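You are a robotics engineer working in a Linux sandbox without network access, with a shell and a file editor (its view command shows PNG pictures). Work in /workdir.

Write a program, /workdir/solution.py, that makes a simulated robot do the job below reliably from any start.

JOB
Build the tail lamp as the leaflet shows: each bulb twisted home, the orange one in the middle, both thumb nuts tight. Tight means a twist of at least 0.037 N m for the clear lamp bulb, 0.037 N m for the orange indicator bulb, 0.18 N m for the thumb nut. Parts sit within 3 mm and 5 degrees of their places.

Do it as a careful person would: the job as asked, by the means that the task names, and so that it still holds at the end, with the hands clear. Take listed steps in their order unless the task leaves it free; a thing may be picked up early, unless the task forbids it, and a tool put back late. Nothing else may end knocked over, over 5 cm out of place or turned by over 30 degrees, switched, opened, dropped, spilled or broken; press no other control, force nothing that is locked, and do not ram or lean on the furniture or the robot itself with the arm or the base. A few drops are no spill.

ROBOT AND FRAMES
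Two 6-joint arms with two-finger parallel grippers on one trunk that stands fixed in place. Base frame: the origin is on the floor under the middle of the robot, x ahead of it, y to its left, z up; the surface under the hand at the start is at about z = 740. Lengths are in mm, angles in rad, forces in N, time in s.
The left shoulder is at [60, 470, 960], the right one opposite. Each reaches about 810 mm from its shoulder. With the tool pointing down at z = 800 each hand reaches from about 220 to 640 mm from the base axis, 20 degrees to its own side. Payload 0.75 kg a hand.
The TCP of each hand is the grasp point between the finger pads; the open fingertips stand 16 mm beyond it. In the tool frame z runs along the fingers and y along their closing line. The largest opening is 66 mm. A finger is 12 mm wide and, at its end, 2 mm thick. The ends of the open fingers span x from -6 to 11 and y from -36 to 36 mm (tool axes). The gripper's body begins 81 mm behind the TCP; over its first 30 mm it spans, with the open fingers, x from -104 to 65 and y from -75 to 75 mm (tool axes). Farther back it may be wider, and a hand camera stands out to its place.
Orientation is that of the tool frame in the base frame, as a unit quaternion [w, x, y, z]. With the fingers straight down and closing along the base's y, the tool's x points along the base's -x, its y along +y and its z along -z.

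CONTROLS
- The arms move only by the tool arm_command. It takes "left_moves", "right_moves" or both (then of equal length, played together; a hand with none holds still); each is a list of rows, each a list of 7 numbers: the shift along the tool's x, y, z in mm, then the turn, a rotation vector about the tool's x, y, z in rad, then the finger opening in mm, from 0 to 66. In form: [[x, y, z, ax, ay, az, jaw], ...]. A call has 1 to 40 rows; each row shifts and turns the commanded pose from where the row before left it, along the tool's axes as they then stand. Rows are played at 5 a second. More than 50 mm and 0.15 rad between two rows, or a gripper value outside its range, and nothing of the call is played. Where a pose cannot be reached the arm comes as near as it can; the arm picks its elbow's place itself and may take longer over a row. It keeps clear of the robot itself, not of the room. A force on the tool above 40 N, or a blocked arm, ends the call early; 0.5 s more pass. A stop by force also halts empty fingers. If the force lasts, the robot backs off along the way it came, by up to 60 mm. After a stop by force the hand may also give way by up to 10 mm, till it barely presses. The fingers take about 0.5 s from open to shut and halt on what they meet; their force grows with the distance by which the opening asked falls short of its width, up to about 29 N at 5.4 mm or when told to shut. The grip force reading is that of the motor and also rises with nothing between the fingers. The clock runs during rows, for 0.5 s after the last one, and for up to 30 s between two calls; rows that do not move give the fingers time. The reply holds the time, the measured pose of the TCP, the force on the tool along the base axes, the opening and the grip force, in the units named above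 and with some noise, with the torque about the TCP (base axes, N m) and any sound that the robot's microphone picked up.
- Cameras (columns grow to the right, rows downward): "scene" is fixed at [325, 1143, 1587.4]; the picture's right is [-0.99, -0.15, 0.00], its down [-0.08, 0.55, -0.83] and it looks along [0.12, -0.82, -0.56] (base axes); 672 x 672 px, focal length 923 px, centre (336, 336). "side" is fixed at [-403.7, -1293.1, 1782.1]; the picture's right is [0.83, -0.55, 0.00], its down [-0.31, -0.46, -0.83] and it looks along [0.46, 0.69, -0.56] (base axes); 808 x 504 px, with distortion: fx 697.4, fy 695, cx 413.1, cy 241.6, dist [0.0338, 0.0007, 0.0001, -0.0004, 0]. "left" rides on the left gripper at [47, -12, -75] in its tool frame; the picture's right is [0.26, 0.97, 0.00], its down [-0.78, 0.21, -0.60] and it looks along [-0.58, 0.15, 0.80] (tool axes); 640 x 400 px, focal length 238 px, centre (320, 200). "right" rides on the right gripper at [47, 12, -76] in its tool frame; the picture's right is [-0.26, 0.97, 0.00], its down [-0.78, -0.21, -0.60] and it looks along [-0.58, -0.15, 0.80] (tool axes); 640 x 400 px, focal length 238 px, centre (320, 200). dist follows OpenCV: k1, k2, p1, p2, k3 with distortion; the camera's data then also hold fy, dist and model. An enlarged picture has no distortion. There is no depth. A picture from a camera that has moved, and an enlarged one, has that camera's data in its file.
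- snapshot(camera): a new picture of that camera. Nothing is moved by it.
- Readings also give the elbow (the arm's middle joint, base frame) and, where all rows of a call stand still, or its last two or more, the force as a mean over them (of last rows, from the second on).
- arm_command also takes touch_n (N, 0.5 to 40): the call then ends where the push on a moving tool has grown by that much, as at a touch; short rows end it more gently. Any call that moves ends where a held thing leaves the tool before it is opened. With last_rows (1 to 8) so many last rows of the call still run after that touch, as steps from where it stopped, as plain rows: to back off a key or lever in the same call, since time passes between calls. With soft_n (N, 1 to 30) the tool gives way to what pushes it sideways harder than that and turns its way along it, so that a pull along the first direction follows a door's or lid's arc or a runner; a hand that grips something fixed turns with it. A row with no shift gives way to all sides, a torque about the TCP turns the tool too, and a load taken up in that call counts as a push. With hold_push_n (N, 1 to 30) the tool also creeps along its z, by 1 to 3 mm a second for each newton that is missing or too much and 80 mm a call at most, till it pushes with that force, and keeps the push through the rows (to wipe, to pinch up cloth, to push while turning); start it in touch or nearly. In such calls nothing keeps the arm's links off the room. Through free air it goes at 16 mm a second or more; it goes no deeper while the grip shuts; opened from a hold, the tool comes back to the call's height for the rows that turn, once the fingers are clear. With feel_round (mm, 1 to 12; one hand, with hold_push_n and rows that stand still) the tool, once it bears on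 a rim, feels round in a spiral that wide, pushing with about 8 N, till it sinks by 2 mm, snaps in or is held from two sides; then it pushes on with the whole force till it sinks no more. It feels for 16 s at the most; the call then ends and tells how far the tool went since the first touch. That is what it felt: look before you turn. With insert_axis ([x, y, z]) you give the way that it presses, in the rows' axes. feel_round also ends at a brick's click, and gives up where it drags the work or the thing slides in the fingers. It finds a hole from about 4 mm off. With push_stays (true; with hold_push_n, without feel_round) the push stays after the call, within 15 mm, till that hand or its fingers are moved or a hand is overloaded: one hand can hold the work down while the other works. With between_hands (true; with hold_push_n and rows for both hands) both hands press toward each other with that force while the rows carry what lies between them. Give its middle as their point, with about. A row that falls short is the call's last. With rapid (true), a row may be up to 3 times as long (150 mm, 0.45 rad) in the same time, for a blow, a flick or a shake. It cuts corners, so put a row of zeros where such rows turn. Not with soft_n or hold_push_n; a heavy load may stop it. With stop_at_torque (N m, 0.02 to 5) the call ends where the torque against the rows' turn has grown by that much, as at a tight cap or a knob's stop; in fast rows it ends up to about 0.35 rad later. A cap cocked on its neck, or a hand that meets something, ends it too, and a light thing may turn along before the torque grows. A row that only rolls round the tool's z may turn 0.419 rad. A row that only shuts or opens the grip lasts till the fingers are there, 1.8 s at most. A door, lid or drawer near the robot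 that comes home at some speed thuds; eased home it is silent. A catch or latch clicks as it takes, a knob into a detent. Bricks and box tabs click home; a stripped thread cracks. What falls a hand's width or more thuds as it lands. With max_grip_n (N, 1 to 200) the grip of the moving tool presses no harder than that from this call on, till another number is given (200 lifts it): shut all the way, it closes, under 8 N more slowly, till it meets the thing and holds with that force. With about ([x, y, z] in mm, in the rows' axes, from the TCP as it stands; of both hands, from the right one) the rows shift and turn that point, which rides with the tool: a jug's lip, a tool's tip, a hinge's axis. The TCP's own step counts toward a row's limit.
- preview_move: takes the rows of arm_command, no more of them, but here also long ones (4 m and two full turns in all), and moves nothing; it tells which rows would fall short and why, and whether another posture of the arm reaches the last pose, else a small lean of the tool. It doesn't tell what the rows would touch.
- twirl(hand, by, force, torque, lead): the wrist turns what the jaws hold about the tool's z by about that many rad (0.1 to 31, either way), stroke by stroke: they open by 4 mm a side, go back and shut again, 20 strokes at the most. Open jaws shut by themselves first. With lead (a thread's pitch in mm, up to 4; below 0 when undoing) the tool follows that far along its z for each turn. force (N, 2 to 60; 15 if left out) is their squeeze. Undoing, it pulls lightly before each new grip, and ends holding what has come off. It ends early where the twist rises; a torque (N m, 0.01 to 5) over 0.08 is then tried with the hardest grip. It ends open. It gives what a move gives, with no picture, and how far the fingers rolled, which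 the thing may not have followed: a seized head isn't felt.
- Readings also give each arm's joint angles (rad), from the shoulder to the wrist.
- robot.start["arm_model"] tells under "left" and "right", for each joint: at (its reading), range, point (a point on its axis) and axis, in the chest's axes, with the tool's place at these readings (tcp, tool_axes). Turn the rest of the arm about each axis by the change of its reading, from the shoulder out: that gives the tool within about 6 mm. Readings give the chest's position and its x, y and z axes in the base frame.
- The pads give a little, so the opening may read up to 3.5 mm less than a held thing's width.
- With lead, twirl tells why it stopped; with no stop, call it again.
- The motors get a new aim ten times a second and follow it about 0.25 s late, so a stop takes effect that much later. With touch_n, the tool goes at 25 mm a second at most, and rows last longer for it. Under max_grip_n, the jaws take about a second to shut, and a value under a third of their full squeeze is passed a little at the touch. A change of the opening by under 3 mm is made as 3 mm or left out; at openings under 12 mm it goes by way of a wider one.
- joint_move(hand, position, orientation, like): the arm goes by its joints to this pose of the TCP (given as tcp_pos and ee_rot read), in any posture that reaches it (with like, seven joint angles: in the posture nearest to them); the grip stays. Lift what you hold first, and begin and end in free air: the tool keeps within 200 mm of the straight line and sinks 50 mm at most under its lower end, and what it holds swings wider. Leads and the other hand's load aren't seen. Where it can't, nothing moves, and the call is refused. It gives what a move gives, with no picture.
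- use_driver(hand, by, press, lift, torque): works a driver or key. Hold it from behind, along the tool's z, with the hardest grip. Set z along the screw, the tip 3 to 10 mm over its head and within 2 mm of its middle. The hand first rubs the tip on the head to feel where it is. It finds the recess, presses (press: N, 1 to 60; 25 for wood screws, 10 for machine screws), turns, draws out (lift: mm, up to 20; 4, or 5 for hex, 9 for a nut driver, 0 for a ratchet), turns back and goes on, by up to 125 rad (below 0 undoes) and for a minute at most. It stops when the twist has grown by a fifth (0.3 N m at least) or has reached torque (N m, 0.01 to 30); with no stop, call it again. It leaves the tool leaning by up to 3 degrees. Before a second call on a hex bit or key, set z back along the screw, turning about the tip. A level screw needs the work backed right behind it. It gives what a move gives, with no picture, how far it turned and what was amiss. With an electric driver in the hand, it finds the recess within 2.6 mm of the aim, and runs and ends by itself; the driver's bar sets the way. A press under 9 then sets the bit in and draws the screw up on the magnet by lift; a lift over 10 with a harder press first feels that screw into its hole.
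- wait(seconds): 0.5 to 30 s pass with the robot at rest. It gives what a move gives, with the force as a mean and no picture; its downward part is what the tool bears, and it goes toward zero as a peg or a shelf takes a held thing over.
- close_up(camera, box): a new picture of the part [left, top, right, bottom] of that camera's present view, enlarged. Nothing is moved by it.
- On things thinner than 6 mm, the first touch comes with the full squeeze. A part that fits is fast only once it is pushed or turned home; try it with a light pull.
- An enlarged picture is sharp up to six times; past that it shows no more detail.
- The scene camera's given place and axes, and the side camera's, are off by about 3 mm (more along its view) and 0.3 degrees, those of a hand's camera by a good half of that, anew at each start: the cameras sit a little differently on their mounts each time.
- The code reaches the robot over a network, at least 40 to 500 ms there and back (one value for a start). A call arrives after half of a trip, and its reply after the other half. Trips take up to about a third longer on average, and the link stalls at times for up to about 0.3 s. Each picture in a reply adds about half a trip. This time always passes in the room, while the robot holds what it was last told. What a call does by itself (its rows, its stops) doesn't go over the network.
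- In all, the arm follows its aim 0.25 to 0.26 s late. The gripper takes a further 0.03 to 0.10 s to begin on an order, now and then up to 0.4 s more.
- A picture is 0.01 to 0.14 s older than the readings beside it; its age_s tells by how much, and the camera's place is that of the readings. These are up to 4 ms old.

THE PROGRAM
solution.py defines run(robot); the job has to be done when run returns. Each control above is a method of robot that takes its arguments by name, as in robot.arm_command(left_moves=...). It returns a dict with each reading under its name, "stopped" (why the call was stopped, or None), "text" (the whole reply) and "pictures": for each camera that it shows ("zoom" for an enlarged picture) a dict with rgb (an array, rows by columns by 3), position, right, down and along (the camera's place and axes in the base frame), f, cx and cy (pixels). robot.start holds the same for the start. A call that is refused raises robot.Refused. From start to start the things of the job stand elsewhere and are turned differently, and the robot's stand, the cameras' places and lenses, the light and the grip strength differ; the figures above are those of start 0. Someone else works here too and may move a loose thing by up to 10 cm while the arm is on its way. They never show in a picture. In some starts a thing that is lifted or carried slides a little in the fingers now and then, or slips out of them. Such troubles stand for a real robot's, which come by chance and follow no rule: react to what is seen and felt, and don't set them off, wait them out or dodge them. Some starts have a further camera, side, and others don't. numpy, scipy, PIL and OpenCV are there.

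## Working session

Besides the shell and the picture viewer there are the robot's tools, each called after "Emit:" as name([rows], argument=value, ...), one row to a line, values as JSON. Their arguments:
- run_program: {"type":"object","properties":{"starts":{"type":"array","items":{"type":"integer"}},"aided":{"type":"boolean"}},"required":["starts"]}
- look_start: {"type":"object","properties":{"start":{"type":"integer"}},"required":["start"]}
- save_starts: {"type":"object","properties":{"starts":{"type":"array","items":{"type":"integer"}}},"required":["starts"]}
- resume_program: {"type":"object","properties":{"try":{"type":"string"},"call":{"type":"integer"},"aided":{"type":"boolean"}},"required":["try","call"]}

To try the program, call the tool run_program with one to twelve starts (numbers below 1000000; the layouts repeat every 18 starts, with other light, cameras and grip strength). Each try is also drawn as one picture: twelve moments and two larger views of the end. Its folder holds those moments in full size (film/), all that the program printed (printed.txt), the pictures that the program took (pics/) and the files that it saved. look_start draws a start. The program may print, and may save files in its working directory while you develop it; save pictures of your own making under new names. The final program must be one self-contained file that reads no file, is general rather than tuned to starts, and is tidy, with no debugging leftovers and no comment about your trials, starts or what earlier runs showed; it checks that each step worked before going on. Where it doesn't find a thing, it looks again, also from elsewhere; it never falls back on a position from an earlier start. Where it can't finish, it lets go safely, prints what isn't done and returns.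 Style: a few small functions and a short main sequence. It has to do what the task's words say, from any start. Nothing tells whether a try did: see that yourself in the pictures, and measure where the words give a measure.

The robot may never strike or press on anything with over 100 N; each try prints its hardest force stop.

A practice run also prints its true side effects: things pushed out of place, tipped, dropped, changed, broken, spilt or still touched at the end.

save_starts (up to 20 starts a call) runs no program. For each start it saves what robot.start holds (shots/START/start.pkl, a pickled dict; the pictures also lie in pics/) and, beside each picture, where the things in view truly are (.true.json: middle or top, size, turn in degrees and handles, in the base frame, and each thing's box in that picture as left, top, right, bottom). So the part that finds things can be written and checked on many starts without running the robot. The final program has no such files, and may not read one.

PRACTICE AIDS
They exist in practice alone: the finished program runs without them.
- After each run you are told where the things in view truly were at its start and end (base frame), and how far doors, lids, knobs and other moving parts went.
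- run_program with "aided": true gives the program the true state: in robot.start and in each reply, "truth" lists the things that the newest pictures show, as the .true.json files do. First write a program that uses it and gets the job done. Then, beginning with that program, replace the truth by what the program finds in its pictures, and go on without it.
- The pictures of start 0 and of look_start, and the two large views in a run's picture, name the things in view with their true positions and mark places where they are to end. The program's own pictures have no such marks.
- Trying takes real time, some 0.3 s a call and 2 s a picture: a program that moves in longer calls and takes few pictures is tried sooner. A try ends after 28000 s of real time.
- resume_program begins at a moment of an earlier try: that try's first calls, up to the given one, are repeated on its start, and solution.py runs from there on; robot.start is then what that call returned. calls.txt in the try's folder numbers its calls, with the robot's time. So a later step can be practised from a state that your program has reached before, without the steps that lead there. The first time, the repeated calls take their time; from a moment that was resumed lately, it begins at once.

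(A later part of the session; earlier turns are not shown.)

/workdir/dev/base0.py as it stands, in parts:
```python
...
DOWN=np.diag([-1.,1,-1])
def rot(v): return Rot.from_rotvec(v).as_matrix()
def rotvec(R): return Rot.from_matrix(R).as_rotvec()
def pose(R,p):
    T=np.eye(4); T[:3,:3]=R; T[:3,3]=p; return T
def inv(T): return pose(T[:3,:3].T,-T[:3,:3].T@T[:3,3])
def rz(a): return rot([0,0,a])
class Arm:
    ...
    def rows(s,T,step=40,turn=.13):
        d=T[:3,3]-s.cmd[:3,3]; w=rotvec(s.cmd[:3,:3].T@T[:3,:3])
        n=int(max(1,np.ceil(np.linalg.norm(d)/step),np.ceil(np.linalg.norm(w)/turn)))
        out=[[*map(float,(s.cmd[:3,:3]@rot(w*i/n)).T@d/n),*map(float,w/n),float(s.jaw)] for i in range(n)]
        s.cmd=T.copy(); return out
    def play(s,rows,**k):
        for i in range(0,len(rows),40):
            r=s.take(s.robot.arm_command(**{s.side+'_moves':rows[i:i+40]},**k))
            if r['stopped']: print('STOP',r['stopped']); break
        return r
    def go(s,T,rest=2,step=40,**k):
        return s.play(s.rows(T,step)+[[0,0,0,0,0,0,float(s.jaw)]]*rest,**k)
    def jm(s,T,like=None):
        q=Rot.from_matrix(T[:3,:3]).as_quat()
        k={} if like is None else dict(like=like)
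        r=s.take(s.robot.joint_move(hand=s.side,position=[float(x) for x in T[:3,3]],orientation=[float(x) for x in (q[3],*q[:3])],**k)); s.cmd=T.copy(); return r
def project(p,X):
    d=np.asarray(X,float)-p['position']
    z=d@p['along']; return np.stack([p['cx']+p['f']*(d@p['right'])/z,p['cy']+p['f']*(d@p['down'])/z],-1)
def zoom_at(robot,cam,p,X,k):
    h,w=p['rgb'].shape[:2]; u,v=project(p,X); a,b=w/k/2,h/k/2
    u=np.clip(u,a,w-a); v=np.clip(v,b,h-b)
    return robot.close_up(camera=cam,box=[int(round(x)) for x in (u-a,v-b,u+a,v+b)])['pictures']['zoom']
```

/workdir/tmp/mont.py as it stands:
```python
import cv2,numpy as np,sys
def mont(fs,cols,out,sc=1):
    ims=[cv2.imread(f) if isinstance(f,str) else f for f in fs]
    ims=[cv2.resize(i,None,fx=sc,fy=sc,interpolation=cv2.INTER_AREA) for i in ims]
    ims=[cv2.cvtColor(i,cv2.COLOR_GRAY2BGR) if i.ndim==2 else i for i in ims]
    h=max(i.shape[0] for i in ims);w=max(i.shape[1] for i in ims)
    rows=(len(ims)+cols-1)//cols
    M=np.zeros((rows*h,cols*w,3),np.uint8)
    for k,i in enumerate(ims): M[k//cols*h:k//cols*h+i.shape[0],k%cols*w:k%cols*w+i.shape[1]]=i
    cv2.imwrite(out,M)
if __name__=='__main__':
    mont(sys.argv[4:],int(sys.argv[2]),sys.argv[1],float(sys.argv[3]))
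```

```bash
cd /workdir; cat >> dev/base0.py <<'E'
J6=[0,1,3,4,5,6]
class Kin:
    def __init__(s,start,side):
        m=start['arm_model'][side]; s.sign=1 if side=='right' else -1
        s.at=np.array(m['at'])[J6]; s.range=np.array(m['range'])[J6]
        c=np.array([0,0,960.])
        s.point=np.array(m['point'])[J6]+c; s.axis=np.array(m['axis'])[J6]; s.axis/=np.linalg.norm(s.axis,axis=1)[:,None]
        s.T0=pose(Rot.from_matrix(np.array(m['tool_axes']).T).as_matrix(),m['tcp']+c)
        s.sh=s.point[1]
    def fk(s,q,full=False):
        T=np.eye(4); ax=[];pt=[]
        for a,p,d in zip(s.axis,s.point,q-s.at):
            ax.append(T[:3,:3]@a); pt.append(T[:3,:3]@p+T[:3,3])
            R=rot(a*d); T=T@pose(R,p-R@p)
        return (T@s.T0,np.array(ax),np.array(pt)) if full else T@s.T0
    def ik(s,T):
        w=T[:3,3]-199.8*T[:3,2]-s.sh; az=np.arctan2(w[1],w[0]); r=np.hypot(*w[:2]); d=np.linalg.norm(w)
        a,b=305.85,300.
        if d>a+b-1 or d<100: return None
        up=np.arctan2(r,w[2])-np.arccos((a*a+d*d-b*b)/(2*a*d)); el=np.pi-np.arccos((a*a+b*b-d*d)/(2*a*b))
        M=(rz(az)@rot([0,up+el,0])).T@T[:3,:3]
        q4=np.arctan2(M[1,2],M[0,2]); q5=np.arccos(np.clip(M[2,2],-1,1)); q6=np.arctan2(M[2,1],-M[2,0])
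        return np.array([s.sign*az,up-.196,el+.196,s.sign*q4,q5,s.sign*q6])
    def ok(s,q,m=.05): return q is not None and np.all(q>s.range[:,0]+m) and np.all(q<s.range[:,1]-m)
def campose(p): return pose(np.stack([p['right'],p['down'],p['along']],1),p['position'])
E
cat > dev/e2.py <<'E'
def run(robot):
    rng=np.random.default_rng(1)
    arms={k:Arm(robot,k) for k in('left','right')}
    mount={k:inv(a.read)@campose(robot.start['pictures'][k]) for k,a in arms.items()}
    park={'left':pose(DOWN,[330,600,1080]),'right':pose(DOWN,[330,-600,1080])}
    for k,a in arms.items(): a.jm(park[k])
    tr=robot.snapshot(camera='scene')['truth']
    H=np.array([t for t in tr if t['name']=='lamp housing'][0]['centre'])
    out=dict(truth=robot.start['truth']+tr,model=robot.start['arm_model'],shots=[],grip=[])
    for k,a in arms.items():
        K=Kin(robot.start,k); qs=[]
        while len(qs)<45:
            la=rng.uniform(0,2*np.pi); R=rot(np.array([np.cos(la),np.sin(la),0])*rng.uniform(0,.85))@rz(rng.uniform(-np.pi,np.pi))@DOWN
            T=pose(R,[rng.uniform(220,540),rng.uniform(-420,420),rng.uniform(850,980)])
            q=K.ik(T)
            if not K.ok(q,.08) or abs(q[3])>1.3 or q[4]<.3 or abs(q[5])>2.6: continue
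            c=(inv(T@mount[k])@[*H,1])[:3]
            u,v=238*c[:2]/c[2]
            if c[2]<0 or np.linalg.norm(c)>480 or abs(u)>120 or not -160<v<-70: continue
            qs.append(q)
        q0=K.ik(a.cmd)
        while qs:
            q=qs.pop(int(np.argmin([np.abs(q-q0).max() for q in qs])))
            n=int(np.abs(q-q0).max()/.07)+1; rows=[]
            for i in range(1,n+1): rows+=a.rows(K.fk(q0+(q-q0)*i/n),48,.145)
            r=a.play(rows+[[0,0,0,0,0,0,66]]*3); q0=q
            if r['stopped']: a.jm(K.fk(q)); r=robot.wait(seconds=.5)
            p=robot.snapshot(camera=k)['pictures'][k]
            out['shots'].append(dict(side=k,cmd=q,reply={x:y for x,y in r.items() if x.startswith(k)},pic=p))
        if k=='right':
            sp=robot.start['pictures']['scene']; X=np.array([400,-150,1000.])
            v=X-sp['position']; v/=np.linalg.norm(v); z=np.array([0,0,-1.])+v*v[2]; z/=np.linalg.norm(z)
            for R in (np.stack([np.cross(v,z),v,z],1),np.stack([v,np.cross(z,v),z],1)):
                try:
                    a.jm(pose(R,X))
                    for a.jaw in (66,26):
                        a.go(a.cmd); out['grip'].append((a.read.copy(),zoom_at(robot,'scene',sp,X-70*z,2)))
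                except robot.Refused as e: print(e)
            a.jaw=66
        a.jm(park[k])
    pickle.dump(out,open('cal.pkl','wb'))
E
cat dev/base0.py dev/e2.py > solution.py; python3 - <<'E'
import sys,pickle; sys.path.insert(0,'/workdir/dev')
from base0 import *
s=pickle.load(open('/workdir/shots/0/start.pkl','rb'))
for k in('left','right'):
    K=Kin(s,k)
    for q in (K.at,np.array([.3,.8,1.,.5,.9,-2])): print(K.ik(K.fk(q))-q)
E
```

```text
[ 0.00013549 -0.00025411  0.0002463  -0.00055207 -0.00049475  0.00094659]
[-0.00020337  0.00031856 -0.00076867  0.00084915  0.00086087  0.00034772]
[ 0.00030926 -0.00037388  0.00030769 -0.00058048 -0.00054119  0.00118341]
[-7.06306817e-05 -1.30987015e-04 -7.31009770e-05  8.57951081e-04
  6.30546382e-04  2.61302413e-04]
```

Emit:
run_program(starts=[4,2,28], aided=true)

```text
start 4: the program ran to its end; ended at 363 s after 196 calls; force stops 0; side effects: none; picture: runs/005_start4/film.png
truly, at the start (base frame, mm): lamp housing middle [418.0, 12.0, 763.0], turned 93.0 degrees; red lens middle [355.0, 321.0, 762.0], turned -31.0 degrees; orange lens middle [288.0, 198.0, 762.0], turned -22.0 degrees; clear lens middle [552.0, 239.0, 762.0], turned -155.0 degrees; lamp bezel middle [537.0, 16.0, 744.0], turned -86.0 degrees; clear lamp bulb middle [559.0, -226.0, 751.0], turned -50.0 degrees; orange indicator bulb middle [294.0, -217.0, 751.0], turned 92.0 degrees; clear lamp bulb middle [543.0, -299.0, 751.0], turned -108.0 degrees; thumb nut middle [300.0, -420.0, 748.0], turned 44.0 degrees; thumb nut middle [274.0, -81.0, 748.0], turned -150.0 degrees; bulb block middle [400.0, -290.0, 748.0], turned -90.0 degrees
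truly, at the end (base frame, mm): lamp housing middle [418.0, 12.0, 763.0], turned 93.0 degrees; red lens middle [355.0, 321.0, 762.0], turned -31.0 degrees; orange lens middle [288.0, 198.0, 762.0], turned -22.0 degrees; clear lens middle [552.0, 239.0, 762.0], turned -155.0 degrees; lamp bezel middle [537.0, 16.0, 744.0], turned -86.0 degrees; clear lamp bulb middle [559.0, -226.0, 751.0], turned -50.0 degrees; orange indicator bulb middle [294.0, -217.0, 751.0], turned 92.0 degrees; clear lamp bulb middle [543.0, -299.0, 751.0], turned -108.0 degrees; thumb nut middle [300.0, -420.0, 748.0], turned 44.0 degrees; thumb nut middle [274.0, -81.0, 748.0], turned -150.0 degrees; bulb block middle [400.0, -290.0, 748.0], turned -90.0 degrees

start 2: the program ran to its end; ended at 373 s after 197 calls; force stops 1, the hardest at 40 N; side effects: none; picture: runs/005_start2/film.png
truly, at the start (base frame, mm): lamp housing middle [400.0, 108.0, 763.0], turned -90.0 degrees; red lens middle [557.0, 322.0, 762.0], turned 85.0 degrees; orange lens middle [283.0, 342.0, 762.0], turned -113.0 degrees; clear lens middle [466.0, 426.0, 762.0], turned -12.0 degrees; lamp bezel middle [546.0, 70.0, 744.0], turned -95.0 degrees; clear lamp bulb middle [409.0, -345.0, 751.0], turned -176.0 degrees; orange indicator bulb middle [314.0, -364.0, 751.0], turned -139.0 degrees; clear lamp bulb middle [521.0, -235.0, 751.0], turned 39.0 degrees; thumb nut middle [287.0, 144.0, 748.0], turned -137.0 degrees; thumb nut middle [277.0, -239.0, 748.0], turned 60.0 degrees; bulb block middle [400.0, -190.0, 748.0], turned -90.0 degrees
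truly, at the end (base frame, mm): lamp housing middle [400.0, 108.0, 763.0], turned -90.0 degrees; red lens middle [557.0, 322.0, 762.0], turned 85.0 degrees; orange lens middle [283.0, 342.0, 762.0], turned -113.0 degrees; clear lens middle [466.0, 426.0, 762.0], turned -12.0 degrees; lamp bezel middle [546.0, 70.0, 744.0], turned -95.0 degrees; clear lamp bulb middle [409.0, -345.0, 751.0], turned -176.0 degrees; orange indicator bulb middle [314.0, -364.0, 751.0], turned -139.0 degrees; clear lamp bulb middle [521.0, -235.0, 751.0], turned 39.0 degrees; thumb nut middle [287.0, 144.0, 748.0], turned -137.0 degrees; thumb nut middle [277.0, -239.0, 748.0], turned 60.0 degrees
STOP stopped in row 8 (left hand): the force on the tool passed its limit at 40 N (the readings are from after the stop); the commanded pose is now the measured one

start 28: the program ran to its end; ended at 303 s after 188 calls; force stops 0; side effects: none; picture: runs/005_start28/film.png
truly, at the start (base frame, mm): lamp housing middle [409.0, 12.0, 763.0], turned -96.0 degrees; red lens middle [354.0, 449.0, 762.0], turned -112.0 degrees; orange lens middle [272.0, 101.0, 762.0], turned 84.0 degrees; clear lens middle [399.0, 303.0, 762.0], turned 180.0 degrees; lamp bezel middle [549.0, 190.0, 744.0], turned 91.0 degrees; clear lamp bulb middle [552.0, -198.0, 751.0], turned -138.0 degrees; orange indicator bulb middle [494.0, -142.0, 751.0], turned -125.0 degrees; clear lamp bulb middle [308.0, -406.0, 751.0], turned 108.0 degrees; thumb nut middle [282.0, -41.0, 748.0], turned 138.0 degrees; thumb nut middle [551.0, -39.0, 748.0], turned -149.0 degrees; bulb block middle [400.0, -290.0, 748.0], turned -90.0 degrees
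truly, at the end (base frame, mm): lamp housing middle [409.0, 12.0, 763.0], turned -96.0 degrees; red lens middle [354.0, 449.0, 762.0], turned -112.0 degrees; orange lens middle [272.0, 101.0, 762.0], turned 84.0 degrees; clear lens middle [399.0, 303.0, 762.0], turned 180.0 degrees; lamp bezel middle [549.0, 190.0, 744.0], turned 91.0 degrees; clear lamp bulb middle [552.0, -198.0, 751.0], turned -138.0 degrees; orange indicator bulb middle [494.0, -142.0, 751.0], turned -125.0 degrees; clear lamp bulb middle [308.0, -406.0, 751.0], turned 108.0 degrees; thumb nut middle [282.0, -41.0, 748.0], turned 138.0 degrees; thumb nut middle [551.0, -39.0, 748.0], turned -149.0 degrees; bulb block middle [400.0, -290.0, 748.0], turned -90.0 degrees
it found no way there; nothing moved
it found no way there; nothing moved
```

```bash
cd /workdir; cat > tmp/g2.py <<'E'
import pickle,sys
sys.path.insert(0,'dev'); sys.path.insert(0,'tmp')
from base0 import *
from mont import mont
o=pickle.load(open('runs/005_start4/cal.pkl','rb'))
print(len(o['grip']))
ims=[]
for i,(T,p) in enumerate(o['grip']):
    if i==1: continue
    im=(255*(p['rgb'][:,:,::-1]/255.)**.55).astype(np.uint8).copy()
    v=T[:3,3]-p['position']; ax=0 if abs(v@T[:3,1])>abs(v@T[:3,0]) else 1
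    for a in range(-120,121,20):
        for z in range(-220,41,20):
            X=np.array([0,0,z,1.]);X[ax]=a
            u=project(p,(T@X)[:3]); cv2.circle(im,tuple(int(x) for x in u),3 if a==0 and z==0 else 1,(0,0,255) if a>=0 else (255,0,0),-1)
    ims.append(im)
mont(ims,3,'tmp/m.png')
E
python3 tmp/g2.py
```

```text
4
```

View /workdir/tmp/m.png

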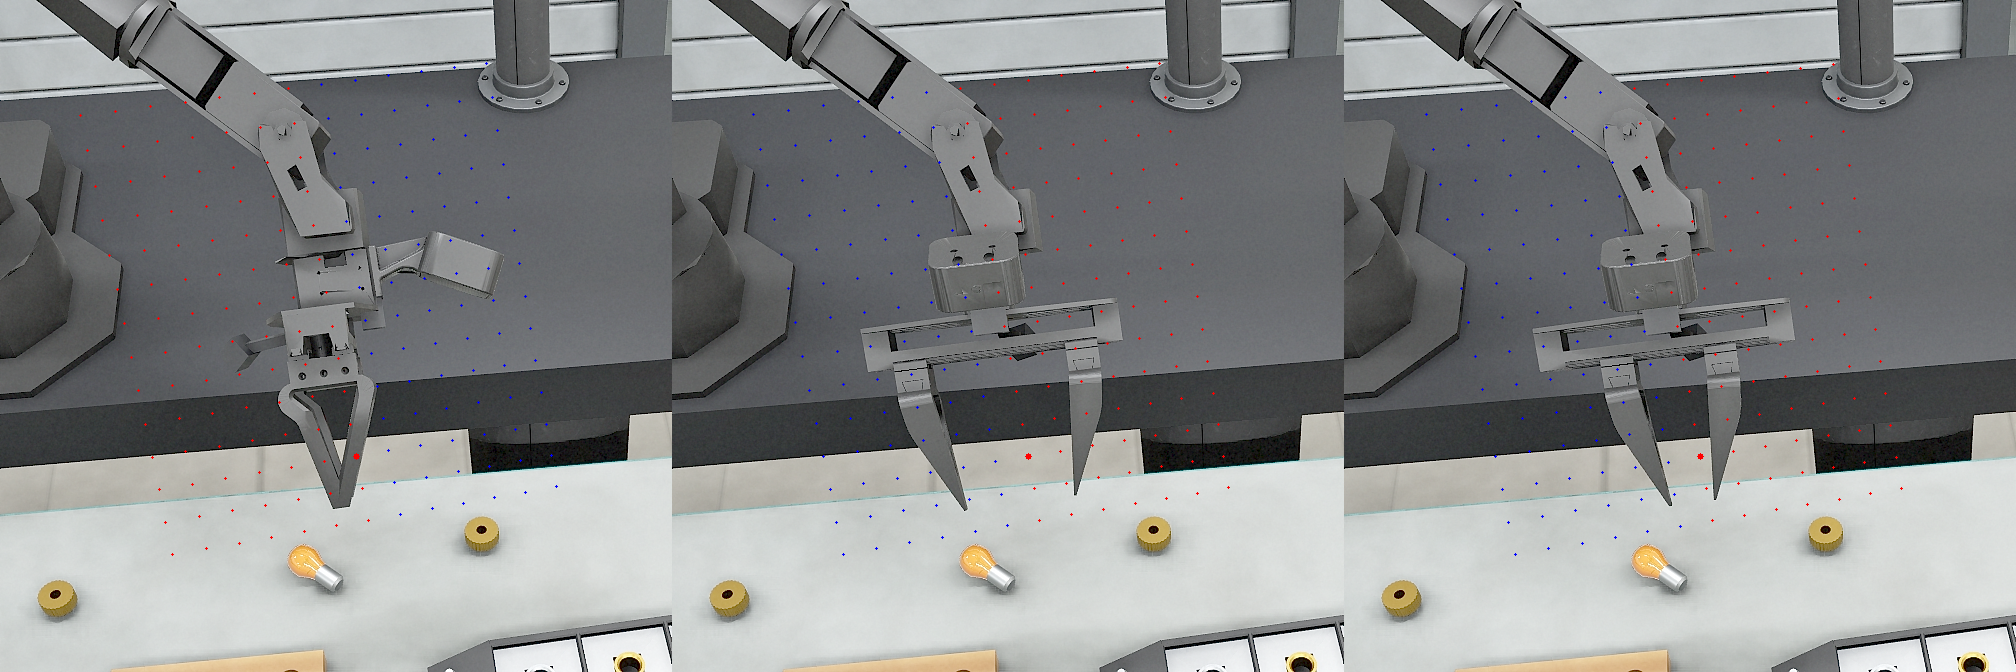

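```bash
cd /workdir; cat > dev/vis0.py <<'E'
from base0 import *
from scipy.optimize import least_squares
UP=np.array([0,0,1.])
def unit(v): return v/np.linalg.norm(v,axis=-1,keepdims=True)
def rect(cx,a,b): return np.array([[cx-a,-b],[cx+a,-b],[cx+a,b],[cx-a,b]])
def ring(cx,r,n=20): t=np.arange(n)*2*np.pi/n; return np.c_[cx+r*np.cos(t)/np.cos(np.pi/n),r*np.sin(t)/np.cos(np.pi/n)]
def prism(poly,z0,z1,step=4,n=None):
    out=[]
    for a,b in zip(poly,np.roll(poly,-1,0)):
        d=unit(np.r_[b-a,0]); s=np.cross(d,UP); k=n or max(1,int(np.linalg.norm(b-a)/step))
        for t in (np.arange(k)+.5)/k:
            p=a+t*(b-a); out+=[[[*p,z1],d,UP,s],[[*p,z0],d,s,-UP]]
    return np.array(out,float)
def mirror4(q): q=np.array(q,float); return np.r_[q,q[::-1]*[-1,1],-q,q[::-1]*[1,-1]]
def housing(g):
    pitch,half,top,floor,wid,sh,end,ew=g
    return np.concatenate([prism(mirror4([[end,ew],[sh,wid],[34,wid]]),0,top,n=10)]+[prism(rect(c*pitch,half,half)[::-1],floor,top,n=14) for c in(-1,0,1)])
def bezel(g):
    pitch,half,top,wid,sh,neck,end,ew,hx,hr=g
    return np.concatenate([prism(mirror4([[end,ew],[neck,ew],[sh,wid],[34,wid]]),0,top,n=8)]+[prism(rect(c*pitch,half,half)[::-1],0,top,n=10) for c in(-1,0,1)]+[prism(ring(c*hx,hr,12)[::-1],0,top,n=1) for c in(-1,1)])
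def outline(E,eye):
    v=eye-E[:,0]; k=(np.sum(E[:,2]*v,1)>0)!=(np.sum(E[:,3]*v,1)>0)
    N=unit(np.cross(E[:,1],v)); N*=np.sign(np.sum(N*(E[:,2]+E[:,3]),1))[:,None]
    return np.flatnonzero(k),N[k]
def app(T,X): return X@T[:3,:3].T+T[:3,3]
def pix(p,X): return X[...,:2]/X[...,2:]*p['f']+[p['cx']-.5,p['cy']-.5]
def sample(im,uv): return cv2.remap(im,uv[...,0].astype(np.float32),uv[...,1].astype(np.float32),cv2.INTER_LINEAR,borderMode=cv2.BORDER_CONSTANT)
def free_mask(p):
    h,w=p['rgb'].shape[:2]; m=np.ones((h,w),np.uint8)
    if 'mount' in p:
        for s in(-1,1):
            X=np.array([[x,s*(p['jaw']/2+y),z] for xs,z,t in(((-4,10),17,3),((-28,29),-38,19),((-22,29),-50,19)) for x in xs for y in(-.5,t)])
            u=pix(p,app(inv(p['mount']),X)); u=np.r_[u,u[-4:]+[0,3*p['f']]]
            cv2.fillConvexPoly(m,cv2.convexHull(u.astype(np.int32)),0)
    return cv2.erode(m,np.ones((7,7)),borderValue=0).astype(np.float32)
def prep(p):
    p['g']=cv2.GaussianBlur(p['rgb'].astype(np.float32).mean(2),(0,0),.8); p['free']=free_mask(p)
def view(p,E,T):
    i,N=outline(E,inv(T)[:3,3]); X=app(T,E[i,0]); u=pix(p,X); n=unit(pix(p,X+.1*N@T[:3,:3].T)-u)
    t=unit(pix(p,X+.1*E[i,1]@T[:3,:3].T)-u); n=unit(n-t*np.sum(n*t,1)[:,None])
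    k=X[:,2]>20
    return i[k],u[k],n[k]
def search(p,E,T,R):
    i,u,n=view(p,E,T); s=np.arange(-R-1,R+1.01,.5); uv=u[:,None]+s[None,:,None]*n[:,None]
    g=sample(p['g'],uv); d=g[:,2:]-g[:,:-2]; ok=sample(p['free'],uv).min(1)>.9
    j=1+np.argmax(d[:,1:-1],1); r=np.arange(len(j)); a,b,c=d[r,j-1],d[r,j],d[r,j+1]
    off=s[j+1]+.5*np.clip(.5*(a-c)/np.minimum(a-2*b+c,-1e-6),-1,1); ok&=(b>8)&(b>=a)&(b>=c)
    return i[ok],(u+off[:,None]*n)[ok],n[ok]
def twist(x): return pose(rot(x[3:]),x[:3])
def refine(p,E,T,Rs=(6,4,2,2)):
    for R in Rs:
        i,m,n=search(p,E,T,R)
        if len(i)<20: return T,0,9
        f=lambda x:np.r_[np.sum((pix(p,app(T@twist(x),E[i,0]))-m)*n,1),x/[30,30,30,.2,.2,.2]]
        s=least_squares(f,np.zeros(6),loss='cauchy',f_scale=R/6); T=T@twist(s.x)
    return T,int(np.sum(np.abs(s.fun)<.5)),np.median(np.abs(s.fun))
def coarse(p,E,T,R=40):
    g=cv2.GaussianBlur(p['g'],(0,0),1.5); gx=cv2.Sobel(g,-1,1,0)*p['free']; gy=cv2.Sobel(g,-1,0,1)*p['free']; best=(-1,)
    v=unit(T[:3,3])
    for a in np.radians([-4,-2,0,2,4]):
      for sc in (.96,1,1.04):
        T1=pose(rot(v*a),[0,0,0])@T; T1[:3,3]*=sc; i,u,n=view(p,E,T1); u,n=u[::2],n[::2]
        sh=np.stack(np.meshgrid(*[np.arange(-R,R+1,2.)]*2),-1).reshape(-1,1,2)
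        s=np.clip(sample(gx,u+sh)*n[:,0]+sample(gy,u+sh)*n[:,1],-50,150).mean(1); j=np.argmax(s)
        if s[j]>best[0]:
            c=pix(p,T1[:3,3])+sh[j,0]; w=unit(np.r_[(c-[p['cx']-.5,p['cy']-.5])/p['f'],1])
            best=(s[j],pose(rot(np.cross(v,w)),[0,0,0])@T1)
    return best[1]
def draw(p,ETs,sc=1):
    im=cv2.resize(p['rgb'][:,:,::-1],None,fx=sc,fy=sc).copy()
    for E,T in ETs:
        for u in view(p,E,T)[1]: cv2.circle(im,tuple(int((x+.5)*sc) for x in u),1,(0,255,0),-1)
    for c in cv2.findContours(p['free'].astype(np.uint8),1,1)[0]: cv2.polylines(im,[c*sc],1,(255,0,255))
    return im
GH=[68.3,32.5,22,15.5,38,102.5,151,21]; GB=[68,29.5,8.5,38,102,126,151,21,135,5]
E
cat > tmp/c1.py <<'E'
import sys; sys.path[:0]=['dev','tmp']
from vis0 import *
from mont import mont
np.set_printoptions(precision=2,suppress=True,linewidth=150)
E=housing(GH)
for st in (4,2,28):
    o=pickle.load(open(f'runs/005_start{st}/cal.pkl','rb'))
    t=[t for t in o['truth'] if t['name']=='lamp housing'][0]
    H=pose(rz(np.radians(t['yaw'])),[*t['centre'][:2],740])@pose(np.eye(3),[8.5,0,0]); o['H']=H
    ims=[]
    for s in o['shots']:
        p=s['pic']; k=s['side']; q=s['reply'][k+'_ee_rot']; s['read']=pose(Rot.from_quat([*q[1:],q[0]]).as_matrix(),s['reply'][k+'_tcp_pos'])
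        p['mount']=inv(s['read'])@campose(p); p['jaw']=66; prep(p)
        T,n,m=refine(p,E,coarse(p,E,inv(campose(p))@H)); s['T']=T; s['n']=n; s['m']=m
        tcp=H@inv(T)@inv(p['mount'])
        if st==4 and len(ims)%8==0: print(k,n,round(m,2),tcp[:3,3]-s['read'][:3,3],np.degrees(rotvec(tcp[:3,:3]@s['read'][:3,:3].T)),p['mount'][:3,3],s['cmd'])
        ims.append(draw(p,[(E,T)]))
    print([s['n'] for s in o['shots']])
    if st==4: mont(ims[::16],3,'tmp/m.png')
    pickle.dump(o,open(f'tmp/cal{st}.pkl','wb'))
E
time python3 tmp/c1.py
```

```text
left 208 0.16 [-3.08  0.72 -7.61] [ 3.77 -0.41  0.73] [ 47.64 -13.5  -75.94] [ 0.49  0.44  1.48  0.62  1.2  -0.26]
left 150 0.15 [-1.01 -4.85 -0.03] [ 1.59 -3.42  1.87] [ 46.73 -13.3  -76.48] [ 0.98  0.92  0.79 -0.04  1.26 -0.22]
left 203 0.09 [-0.95 -4.03  0.75] [ 0.83 -4.31  2.08] [ 46.84 -12.13 -75.95] [ 1.05  0.94  0.67 -0.12  1.41 -2.41]
left 136 0.2 [-2.16 -2.04 -3.58] [ 2.14 -2.47  3.14] [ 46.31 -12.34 -76.27] [ 0.76  1.06  0.34  0.22  1.51 -1.66]
left 182 0.34 [ -0.09 -12.78  17.05] [-1.53 -0.36 -0.24] [ 46.68 -12.29 -76.6 ] [ 1.38 -0.11  2.2  -0.86  0.87  0.36]
left 198 0.12 [ 2.62 -3.35  0.66] [ 1.39 -2.76  1.64] [ 47.37 -12.43 -76.09] [ 0.92  0.69  1.05 -0.05  1.28  2.54]
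right 134 0.18 [6.24 1.35 3.7 ] [ 1.3   2.19 -1.46] [ 47.38  11.09 -76.49] [ 0.39  0.28  1.99  1.18  0.57 -1.88]
right 138 0.1 [ 2.04 -4.77 -1.9 ] [-0.05  1.93 -1.76] [ 48.2   11.11 -76.35] [ 0.83  0.81  0.97  0.11  1.13 -0.72]
right 194 0.27 [ 0.39 -1.22  8.33] [ 1.29  0.56 -0.67] [ 47.78  11.72 -76.51] [ 0.26  0.7   1.14  0.74  1.4  -1.5 ]
right 150 0.12 [ 0.18 -5.53 -1.12] [-0.15  2.23 -1.65] [ 46.06  11.43 -75.79] [0.86 0.88 0.83 0.   1.43 1.13]
right 176 0.12 [ 3.09 -6.71 -1.36] [-0.03  3.36 -1.61] [ 45.42  12.66 -76.1 ] [1.04 0.29 1.56 0.03 0.92 2.1 ]
right 121 0.25 [11.48 -9.33  3.09] [-1.13  2.75 -4.01] [ 47.46  10.95 -75.46] [ 1.03  0.16  2.15 -1.21  0.38  1.3 ]
[208, 242, 96, 141, 173, 105, 134, 153, 150, 252, 187, 184, 132, 167, 196, 219, 203, 135, 237, 201, 229, 115, 164, 163, 136, 211, 204, 189, 185, 233, 195, 121, 182, 153, 170, 184, 222, 120, 119, 192, 198, 138, 142, 179, 118, 145, 206, 224, 134, 151, 158, 181, 155, 166, 97, 138, 138, 153, 141, 263, 200, 147, 179, 181, 194, 213, 152, 209, 210, 161, 170, 165, 150, 204, 149, 169, 141, 149, 157, 71, 176, 172, 92, 170, 198, 200, 195, 161, 121, 146]
[148, 105, 164, 135, 165, 138, 207, 244, 168, 197, 245, 143, 195, 138, 194, 165, 192, 255, 185, 131, 131, 102, 152, 149, 204, 203, 92, 150, 120, 147, 108, 159, 227, 196, 200, 161, 130, 119, 193, 134, 135, 154, 169, 116, 158, 151, 224, 190, 189, 198, 232, 230, 195, 214, 205, 262, 263, 168, 239, 236, 184, 207, 197, 203, 178, 202, 177, 187, 177, 194, 197, 101, 223, 275, 212, 156, 215, 184, 206, 136, 142, 112, 149, 186, 163, 112, 233, 157, 116, 218]
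[191, 226, 128, 151, 189, 128, 145, 205, 209, 200, 263, 111, 120, 148, 220, 166, 208, 265, 211, 199, 225, 148, 175, 179, 151, 173, 199, 164, 146, 161, 190, 170, 238, 112, 174, 199, 134, 110, 137, 169, 147, 111, 129, 183, 174, 248, 168, 180, 175, 173, 168, 168, 161, 212, 216, 158, 110, 56, 231, 123, 184, 203, 202, 245, 157, 126, 124, 195, 181, 192, 258, 174, 161, 136, 244, 236, 226, 261, 276, 247, 171, 181, 175, 215, 191, 189, 131, 230, 139, 173]
real	0m30.291s
user	0m30.530s
sys	0m4.338s
```

View /workdir/tmp/m.png

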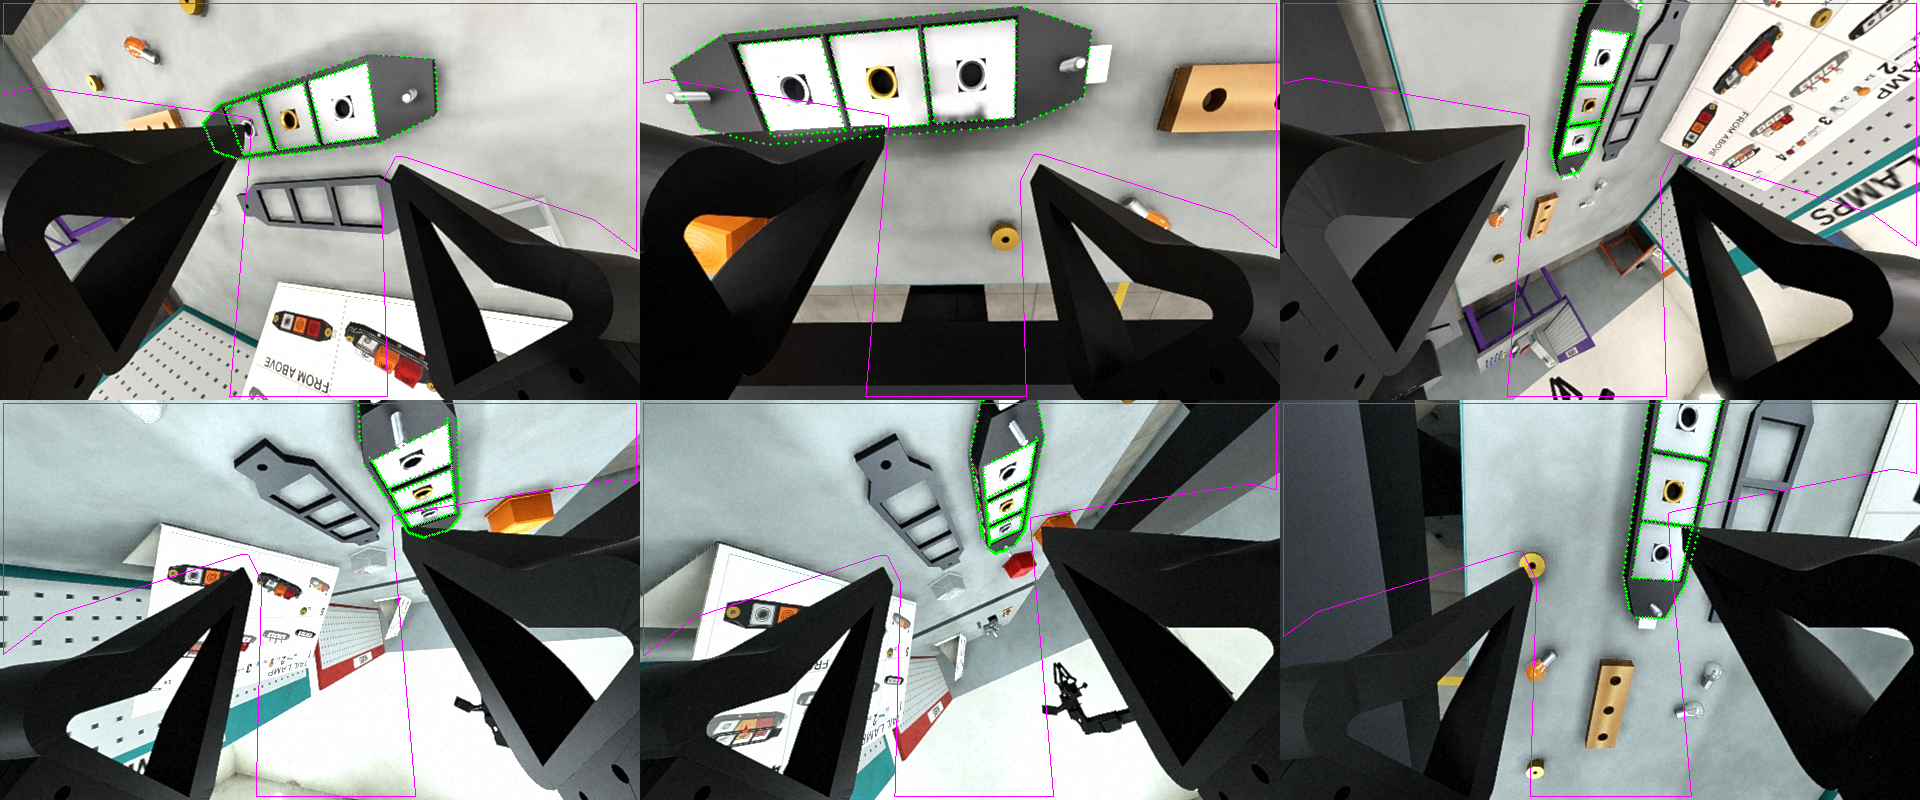

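```bash
cd /workdir; cat > tmp/c2.py <<'E'
import sys; sys.path[:0]=['dev','tmp']
from vis0 import *
np.set_printoptions(precision=2,suppress=True,linewidth=170)
def jac(f,x,e):
    r=f(x); return r,np.stack([(f(x+np.eye(len(x))[k]*e[k])-r)/e[k] for k in range(len(x))],1)
for st in (4,2,28):
    o=pickle.load(open(f'tmp/cal{st}.pkl','rb'))
    t=[t for t in o['truth'] if t['name']=='lamp bezel'][0]
    B0=inv(o['H'])@pose(rz(np.radians(t['yaw'])),[*t['centre'][:2],740])
    S=[s for s in o['shots'] if s['n']>60]
    G=np.r_[GH,GB,0,0,0,0,0]; prior=np.ones(len(G))*.3; prior[6]=1000
    G0=G.copy()
    def pts(G):
        B=B0@pose(rz(G[20]/100),[G[18],G[19],0]); Eb=bezel(G[8:18]); Eb=Eb@B[:3,:3].T; Eb[:,0]+=B[:3,3]
        return np.concatenate([housing(G[:8]),Eb])
    for R in (5,4,3,3,2,2,2,2,1.5,1.5):
        E=pts(G); dE=[(pts(G+np.eye(len(G))[k]*.01)[:,0]) for k in range(21)]
        A=np.diag(prior**2); b=prior**2*(G-G0); keep=[]
        for s in S:
            p=s['pic']; i,m,n=search(p,E,s['T'],R); kb=21+(s['side']=='left')
            res=lambda T,P:np.sum((pix(p,app(T,P))-m)*n,1)+G[kb]
            r,J=jac(lambda x:res(twist(x)@s['T'],E[i,0]),np.zeros(6),[1e-3]*3+[1e-6]*3)
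            Jg=np.zeros((len(r),len(G))); Jg[:,:21]=np.stack([(res(s['T'],P[i])-r)/.01 for P in dE],1); Jg[:,kb]=1
            w=1/np.sqrt(1+(r/(R/6))**2); r,J,Jg=r*w,J*w[:,None],Jg*w[:,None]
            Hi=np.linalg.inv(J.T@J+1e-6*np.eye(6)); s['info']=J.T@J; s['m']=np.median(np.abs(r/w)); s['n']=len(r)
            A+=Jg.T@Jg-Jg.T@J@Hi@J.T@Jg; b+=Jg.T@r-Jg.T@J@Hi@J.T@r; keep.append((Hi@J.T@r,Hi@J.T@Jg))
        d=-np.linalg.solve(A,b); G+=d
        for s,(a,c) in zip(S,keep): s['T']=twist(-a-c@d)@s['T']
    print(st,G,np.percentile([s['m'] for s in S],[10,50,90,100]))
    st0=pickle.load(open(f'shots/0/start.pkl','rb'))
    for s in S: s['cam']=campose(s['pic']); s['mount']=s['pic']['mount']; del s['pic']
    pickle.dump(dict(S=S,H=o['H'],model=o['model']),open(f'tmp/poses{st}.pkl','wb'))
E
time python3 tmp/c2.py
```

```text
4 [ 67.72  32.03  19.96  14.94  38.15 102.1  151.    21.24  67.79  29.04   7.61  38.29 101.51 126.24 150.6   21.14 135.06   3.97   0.13  -0.58   0.2   -0.19  -0.2 ] [0.12 0.14 0.17 0.2 ]
2 [ 67.77  32.13  19.97  14.94  38.2  102.07 151.    21.17  67.85  29.07   7.42  38.4  101.64 126.48 150.76  21.18 134.83   4.5    0.31  -0.38   0.63  -0.12  -0.21] [0.11 0.13 0.16 0.2 ]
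28 [ 67.75  32.01  20.25  15.05  38.18 102.09 151.    21.17  67.77  29.13   7.84  38.32 101.78 126.38 150.81  21.12 134.72   4.51   0.66   1.63   1.18  -0.06  -0.24] [0.1  0.13 0.16 0.22]
real	0m7.045s
user	0m6.988s
sys	0m0.252s
```

```bash
cd /workdir; cat > tmp/c3.py <<'E'
import sys; sys.path[:0]=['dev','tmp']
from vis0 import *
import json
np.set_printoptions(precision=2,suppress=True,linewidth=190)
def grav(K,q):
    T,ax,pt=K.fk(q,True)
    ms=[(1,.8,.5*(pt[1]+pt[2])),(2,.7,.5*(pt[2]+pt[4])),(4,.15,pt[4]+40*T[:3,2]),(5,.6,T[:3,3]-100*T[:3,2]-8*T[:3,0])]
    return np.array([sum(np.cross(c-pt[j],[0,0,-9.81e-3*m])@ax[j] for l,m,c in ms if l>=j) for j in range(6)])
def load(st,side):
    o=pickle.load(open(f'tmp/poses{st}.pkl','rb')); K=Kin({'arm_model':o['model']},side)
    S=[s for s in o['S'] if s['side']==side]
    M=pose(Rot.from_matrix([s['mount'][:3,:3] for s in S]).mean().as_matrix(),np.median([s['mount'][:3,3] for s in S],0))
    prev=K.at
    for s in S:
        s['q']=K.ik(s['cam']@inv(M)); s['g']=grav(K,s['q']); s['dir']=np.sign(s['q']-prev); prev=s['q']; s['lag']=s['cmd']-s['q']
        T,ax,pt=K.fk(s['q'],True); C=s['cam']; Ci=inv(C)
        col=lambda a,p:np.r_[np.cross(app(Ci,p),Ci[:3,:3]@a),Ci[:3,:3]@a]
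        s['J']=np.stack([col(a,p) for a,p in zip(ax,pt)],1)*np.pi/180
        s['Jb']=np.c_[np.r_[Ci[:3,:3],np.zeros((3,3))],np.stack([col(a,pt[0]) for a in np.eye(3)],1)*np.pi/180]
    return o,K,S
def fit(o,S,feat,sig):
    F=[feat(s) for s in S]
    W=[np.linalg.cholesky(np.linalg.inv(np.linalg.inv(s['info'])*.5**2+np.diag([.3]*3+[.002]*3)**2)).T for s in S]
    def err(x):
        out=[]
        for s,f in zip(S,F):
            t=f@x; D=pose(rot(t[3:]),t[:3]+.5*np.cross(t[3:],t[:3]))
            E=inv(s['cam']@D)@o['H']@inv(s['T']); out.append(np.r_[E[:3,3],rotvec(E[:3,:3])])
        return np.array(out)
    r=least_squares(lambda x:np.r_[np.concatenate([w@e for w,e in zip(W,err(x))]),x/sig],np.zeros(len(sig)),loss='soft_l1')
    return r,err(r.x)
if __name__=='__main__':
  Mt=np.diag([1,1,1]+[np.pi/180]*3)
  for st in (4,2,28):
    for side in('left','right'):
        o,K,S=load(st,side)
        for name,feat,sig in [('off',lambda s:np.c_[s['J'],s['Jb'],Mt],[3]*6+[10,10,10,1,1,.3]+[2]*3+[.2]*3),
            ('grav',lambda s:np.c_[s['J'],s['Jb'],Mt,(s['J']*s['g'])[:,1:5]],[3]*6+[10,10,10,1,1,.3]+[2]*3+[.2]*3+[3]*4),
            ('dir',lambda s:np.c_[s['J'],s['Jb'],Mt,(s['J']*s['g'])[:,1:5],s['J']*s['dir'],(s['J']*np.tanh(s['g']/.05))[:,3:]],[3]*6+[10,10,10,1,1,.3]+[2]*3+[.2]*3+[3]*4+[1]*9)]:
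            r,e=fit(o,S,feat,np.array(sig,float))
            print(st,side,name,round(r.cost),np.median(np.abs(e),0)*1.48*[1,1,1,57,57,57])
            if name!='off': print('    ',*np.split(r.x,[6,12,18,22]))
E
time python3 tmp/c3.py
```

```text
4 left off 66 [0.41 0.66 0.44 0.1  0.07 0.05]
4 left grav 63 [0.41 0.7  0.39 0.11 0.08 0.07]
     [ 1.33  0.28 -0.05 -3.93 -0.76  3.76] [-0.34 -1.99 -0.54 -0.02 -0.02 -0.01] [-0.74 -0.13  0.39 -0.02  0.06  0.04] [-0.01  0.03  0.33  0.34] []
4 left dir 61 [0.3  0.73 0.38 0.12 0.08 0.07]
     [ 1.33  0.24  0.   -3.92 -0.75  3.76] [-0.34 -1.96 -0.66  0.01 -0.   -0.01] [-0.75 -0.1   0.32 -0.02  0.06  0.04] [-0.01  0.01  0.29  0.15] [-0.01 -0.01 -0.02 -0.   -0.02  0.02 -0.    0.03  0.  ]
4 right off 75 [0.58 0.9  0.48 0.13 0.09 0.07]
4 right grav 70 [0.62 0.84 0.33 0.12 0.1  0.08]
     [-0.61  0.69 -0.17  1.77  1.31  0.8 ] [ 4.66  0.73  0.92  0.24 -0.4  -0.01] [-1.06 -1.77  2.6  -0.07 -0.08 -0.04] [-0.02  0.12  0.38  0.16] []
4 right dir 69 [0.62 0.78 0.33 0.12 0.09 0.08]
     [-0.6   0.71 -0.1   1.78  1.3   0.8 ] [ 4.64  0.64  1.03  0.25 -0.41 -0.01] [-1.05 -1.79  2.62 -0.07 -0.08 -0.04] [-0.02  0.09  0.39  0.09] [-0.01 -0.01 -0.01  0.   -0.    0.01 -0.    0.02  0.02]
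2 left off 154 [0.63 0.67 0.49 0.13 0.12 0.09]
2 left grav 149 [0.6  0.67 0.5  0.15 0.09 0.08]
     [ 1.24  0.24  0.08 -4.51  2.13  0.12] [ 7.57 -3.85  2.24  0.33  0.17 -0.01] [-0.19 -1.34  0.94 -0.13  0.05  0.04] [-0.02 -0.01 -0.09 -0.05] []
2 left dir 146 [0.62 0.71 0.42 0.14 0.1  0.09]
     [ 1.24  0.25  0.09 -4.52  2.12  0.12] [ 7.56 -3.85  2.25  0.32  0.17 -0.01] [-0.21 -1.33  0.94 -0.12  0.05  0.04] [-0.02 -0.02  0.04  0.15] [-0.01 -0.01 -0.01 -0.01  0.02  0.01 -0.05 -0.03  0.04]
2 right off 38 [0.39 0.44 0.25 0.06 0.06 0.05]
2 right grav 38 [0.41 0.43 0.25 0.07 0.06 0.05]
     [-0.22  0.1  -0.19  0.27  1.72  0.54] [ 5.31 -0.34  0.13  0.12  0.2  -0.  ] [-0.27 -1.18 -2.4   0.07  0.05  0.04] [-0.    0.04  0.13  0.01] []
2 right dir 37 [0.37 0.42 0.22 0.06 0.05 0.04]
     [-0.22  0.1  -0.18  0.27  1.72  0.53] [ 5.34 -0.25  0.06  0.15  0.19 -0.  ] [-0.28 -1.17 -2.4   0.07  0.05  0.04] [-0.    0.04  0.25 -0.12] [ 0.   -0.    0.    0.    0.    0.   -0.02  0.03  0.03]
28 left off 44 [0.41 0.47 0.39 0.1  0.09 0.06]
28 left grav 42 [0.42 0.42 0.37 0.09 0.08 0.05]
     [ 0.61  0.19 -0.35 -3.29  0.56 -2.22] [-0.71 -4.66  0.12  0.11  0.12 -0.01] [ 0.16  0.5   0.42 -0.12 -0.09 -0.05] [-0.01  0.07  0.28  0.05] []
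28 left dir 40 [0.38 0.44 0.3  0.08 0.08 0.06]
     [ 0.6   0.2  -0.32 -3.29  0.56 -2.22] [-0.75 -4.69  0.07  0.11  0.12 -0.01] [ 0.15  0.53  0.39 -0.12 -0.08 -0.05] [-0.01  0.06  0.27 -0.  ] [-0.01 -0.01 -0.01  0.   -0.   -0.    0.01  0.01  0.02]
28 right off 64 [0.63 0.55 0.44 0.13 0.07 0.05]
28 right grav 64 [0.6  0.49 0.5  0.14 0.07 0.05]
     [-0.09 -0.16 -0.34  0.89  2.56  0.74] [ 9.25 -1.19 -0.54 -0.07  0.24 -0.  ] [-0.6  -0.31  0.11  0.1   0.1   0.08] [ 0.    0.08  0.16 -0.02] []
28 right dir 62 [0.66 0.55 0.4  0.14 0.07 0.05]
     [-0.09 -0.17 -0.34  0.89  2.55  0.74] [ 9.18 -1.22 -0.41 -0.07  0.25 -0.  ] [-0.59 -0.33  0.1   0.1   0.1   0.08] [0.01 0.08 0.2  0.04] [-0.01 -0.01 -0.    0.01 -0.    0.01 -0.01 -0.01  0.05]
real	0m26.324s
user	0m26.433s
sys	0m0.076s
```

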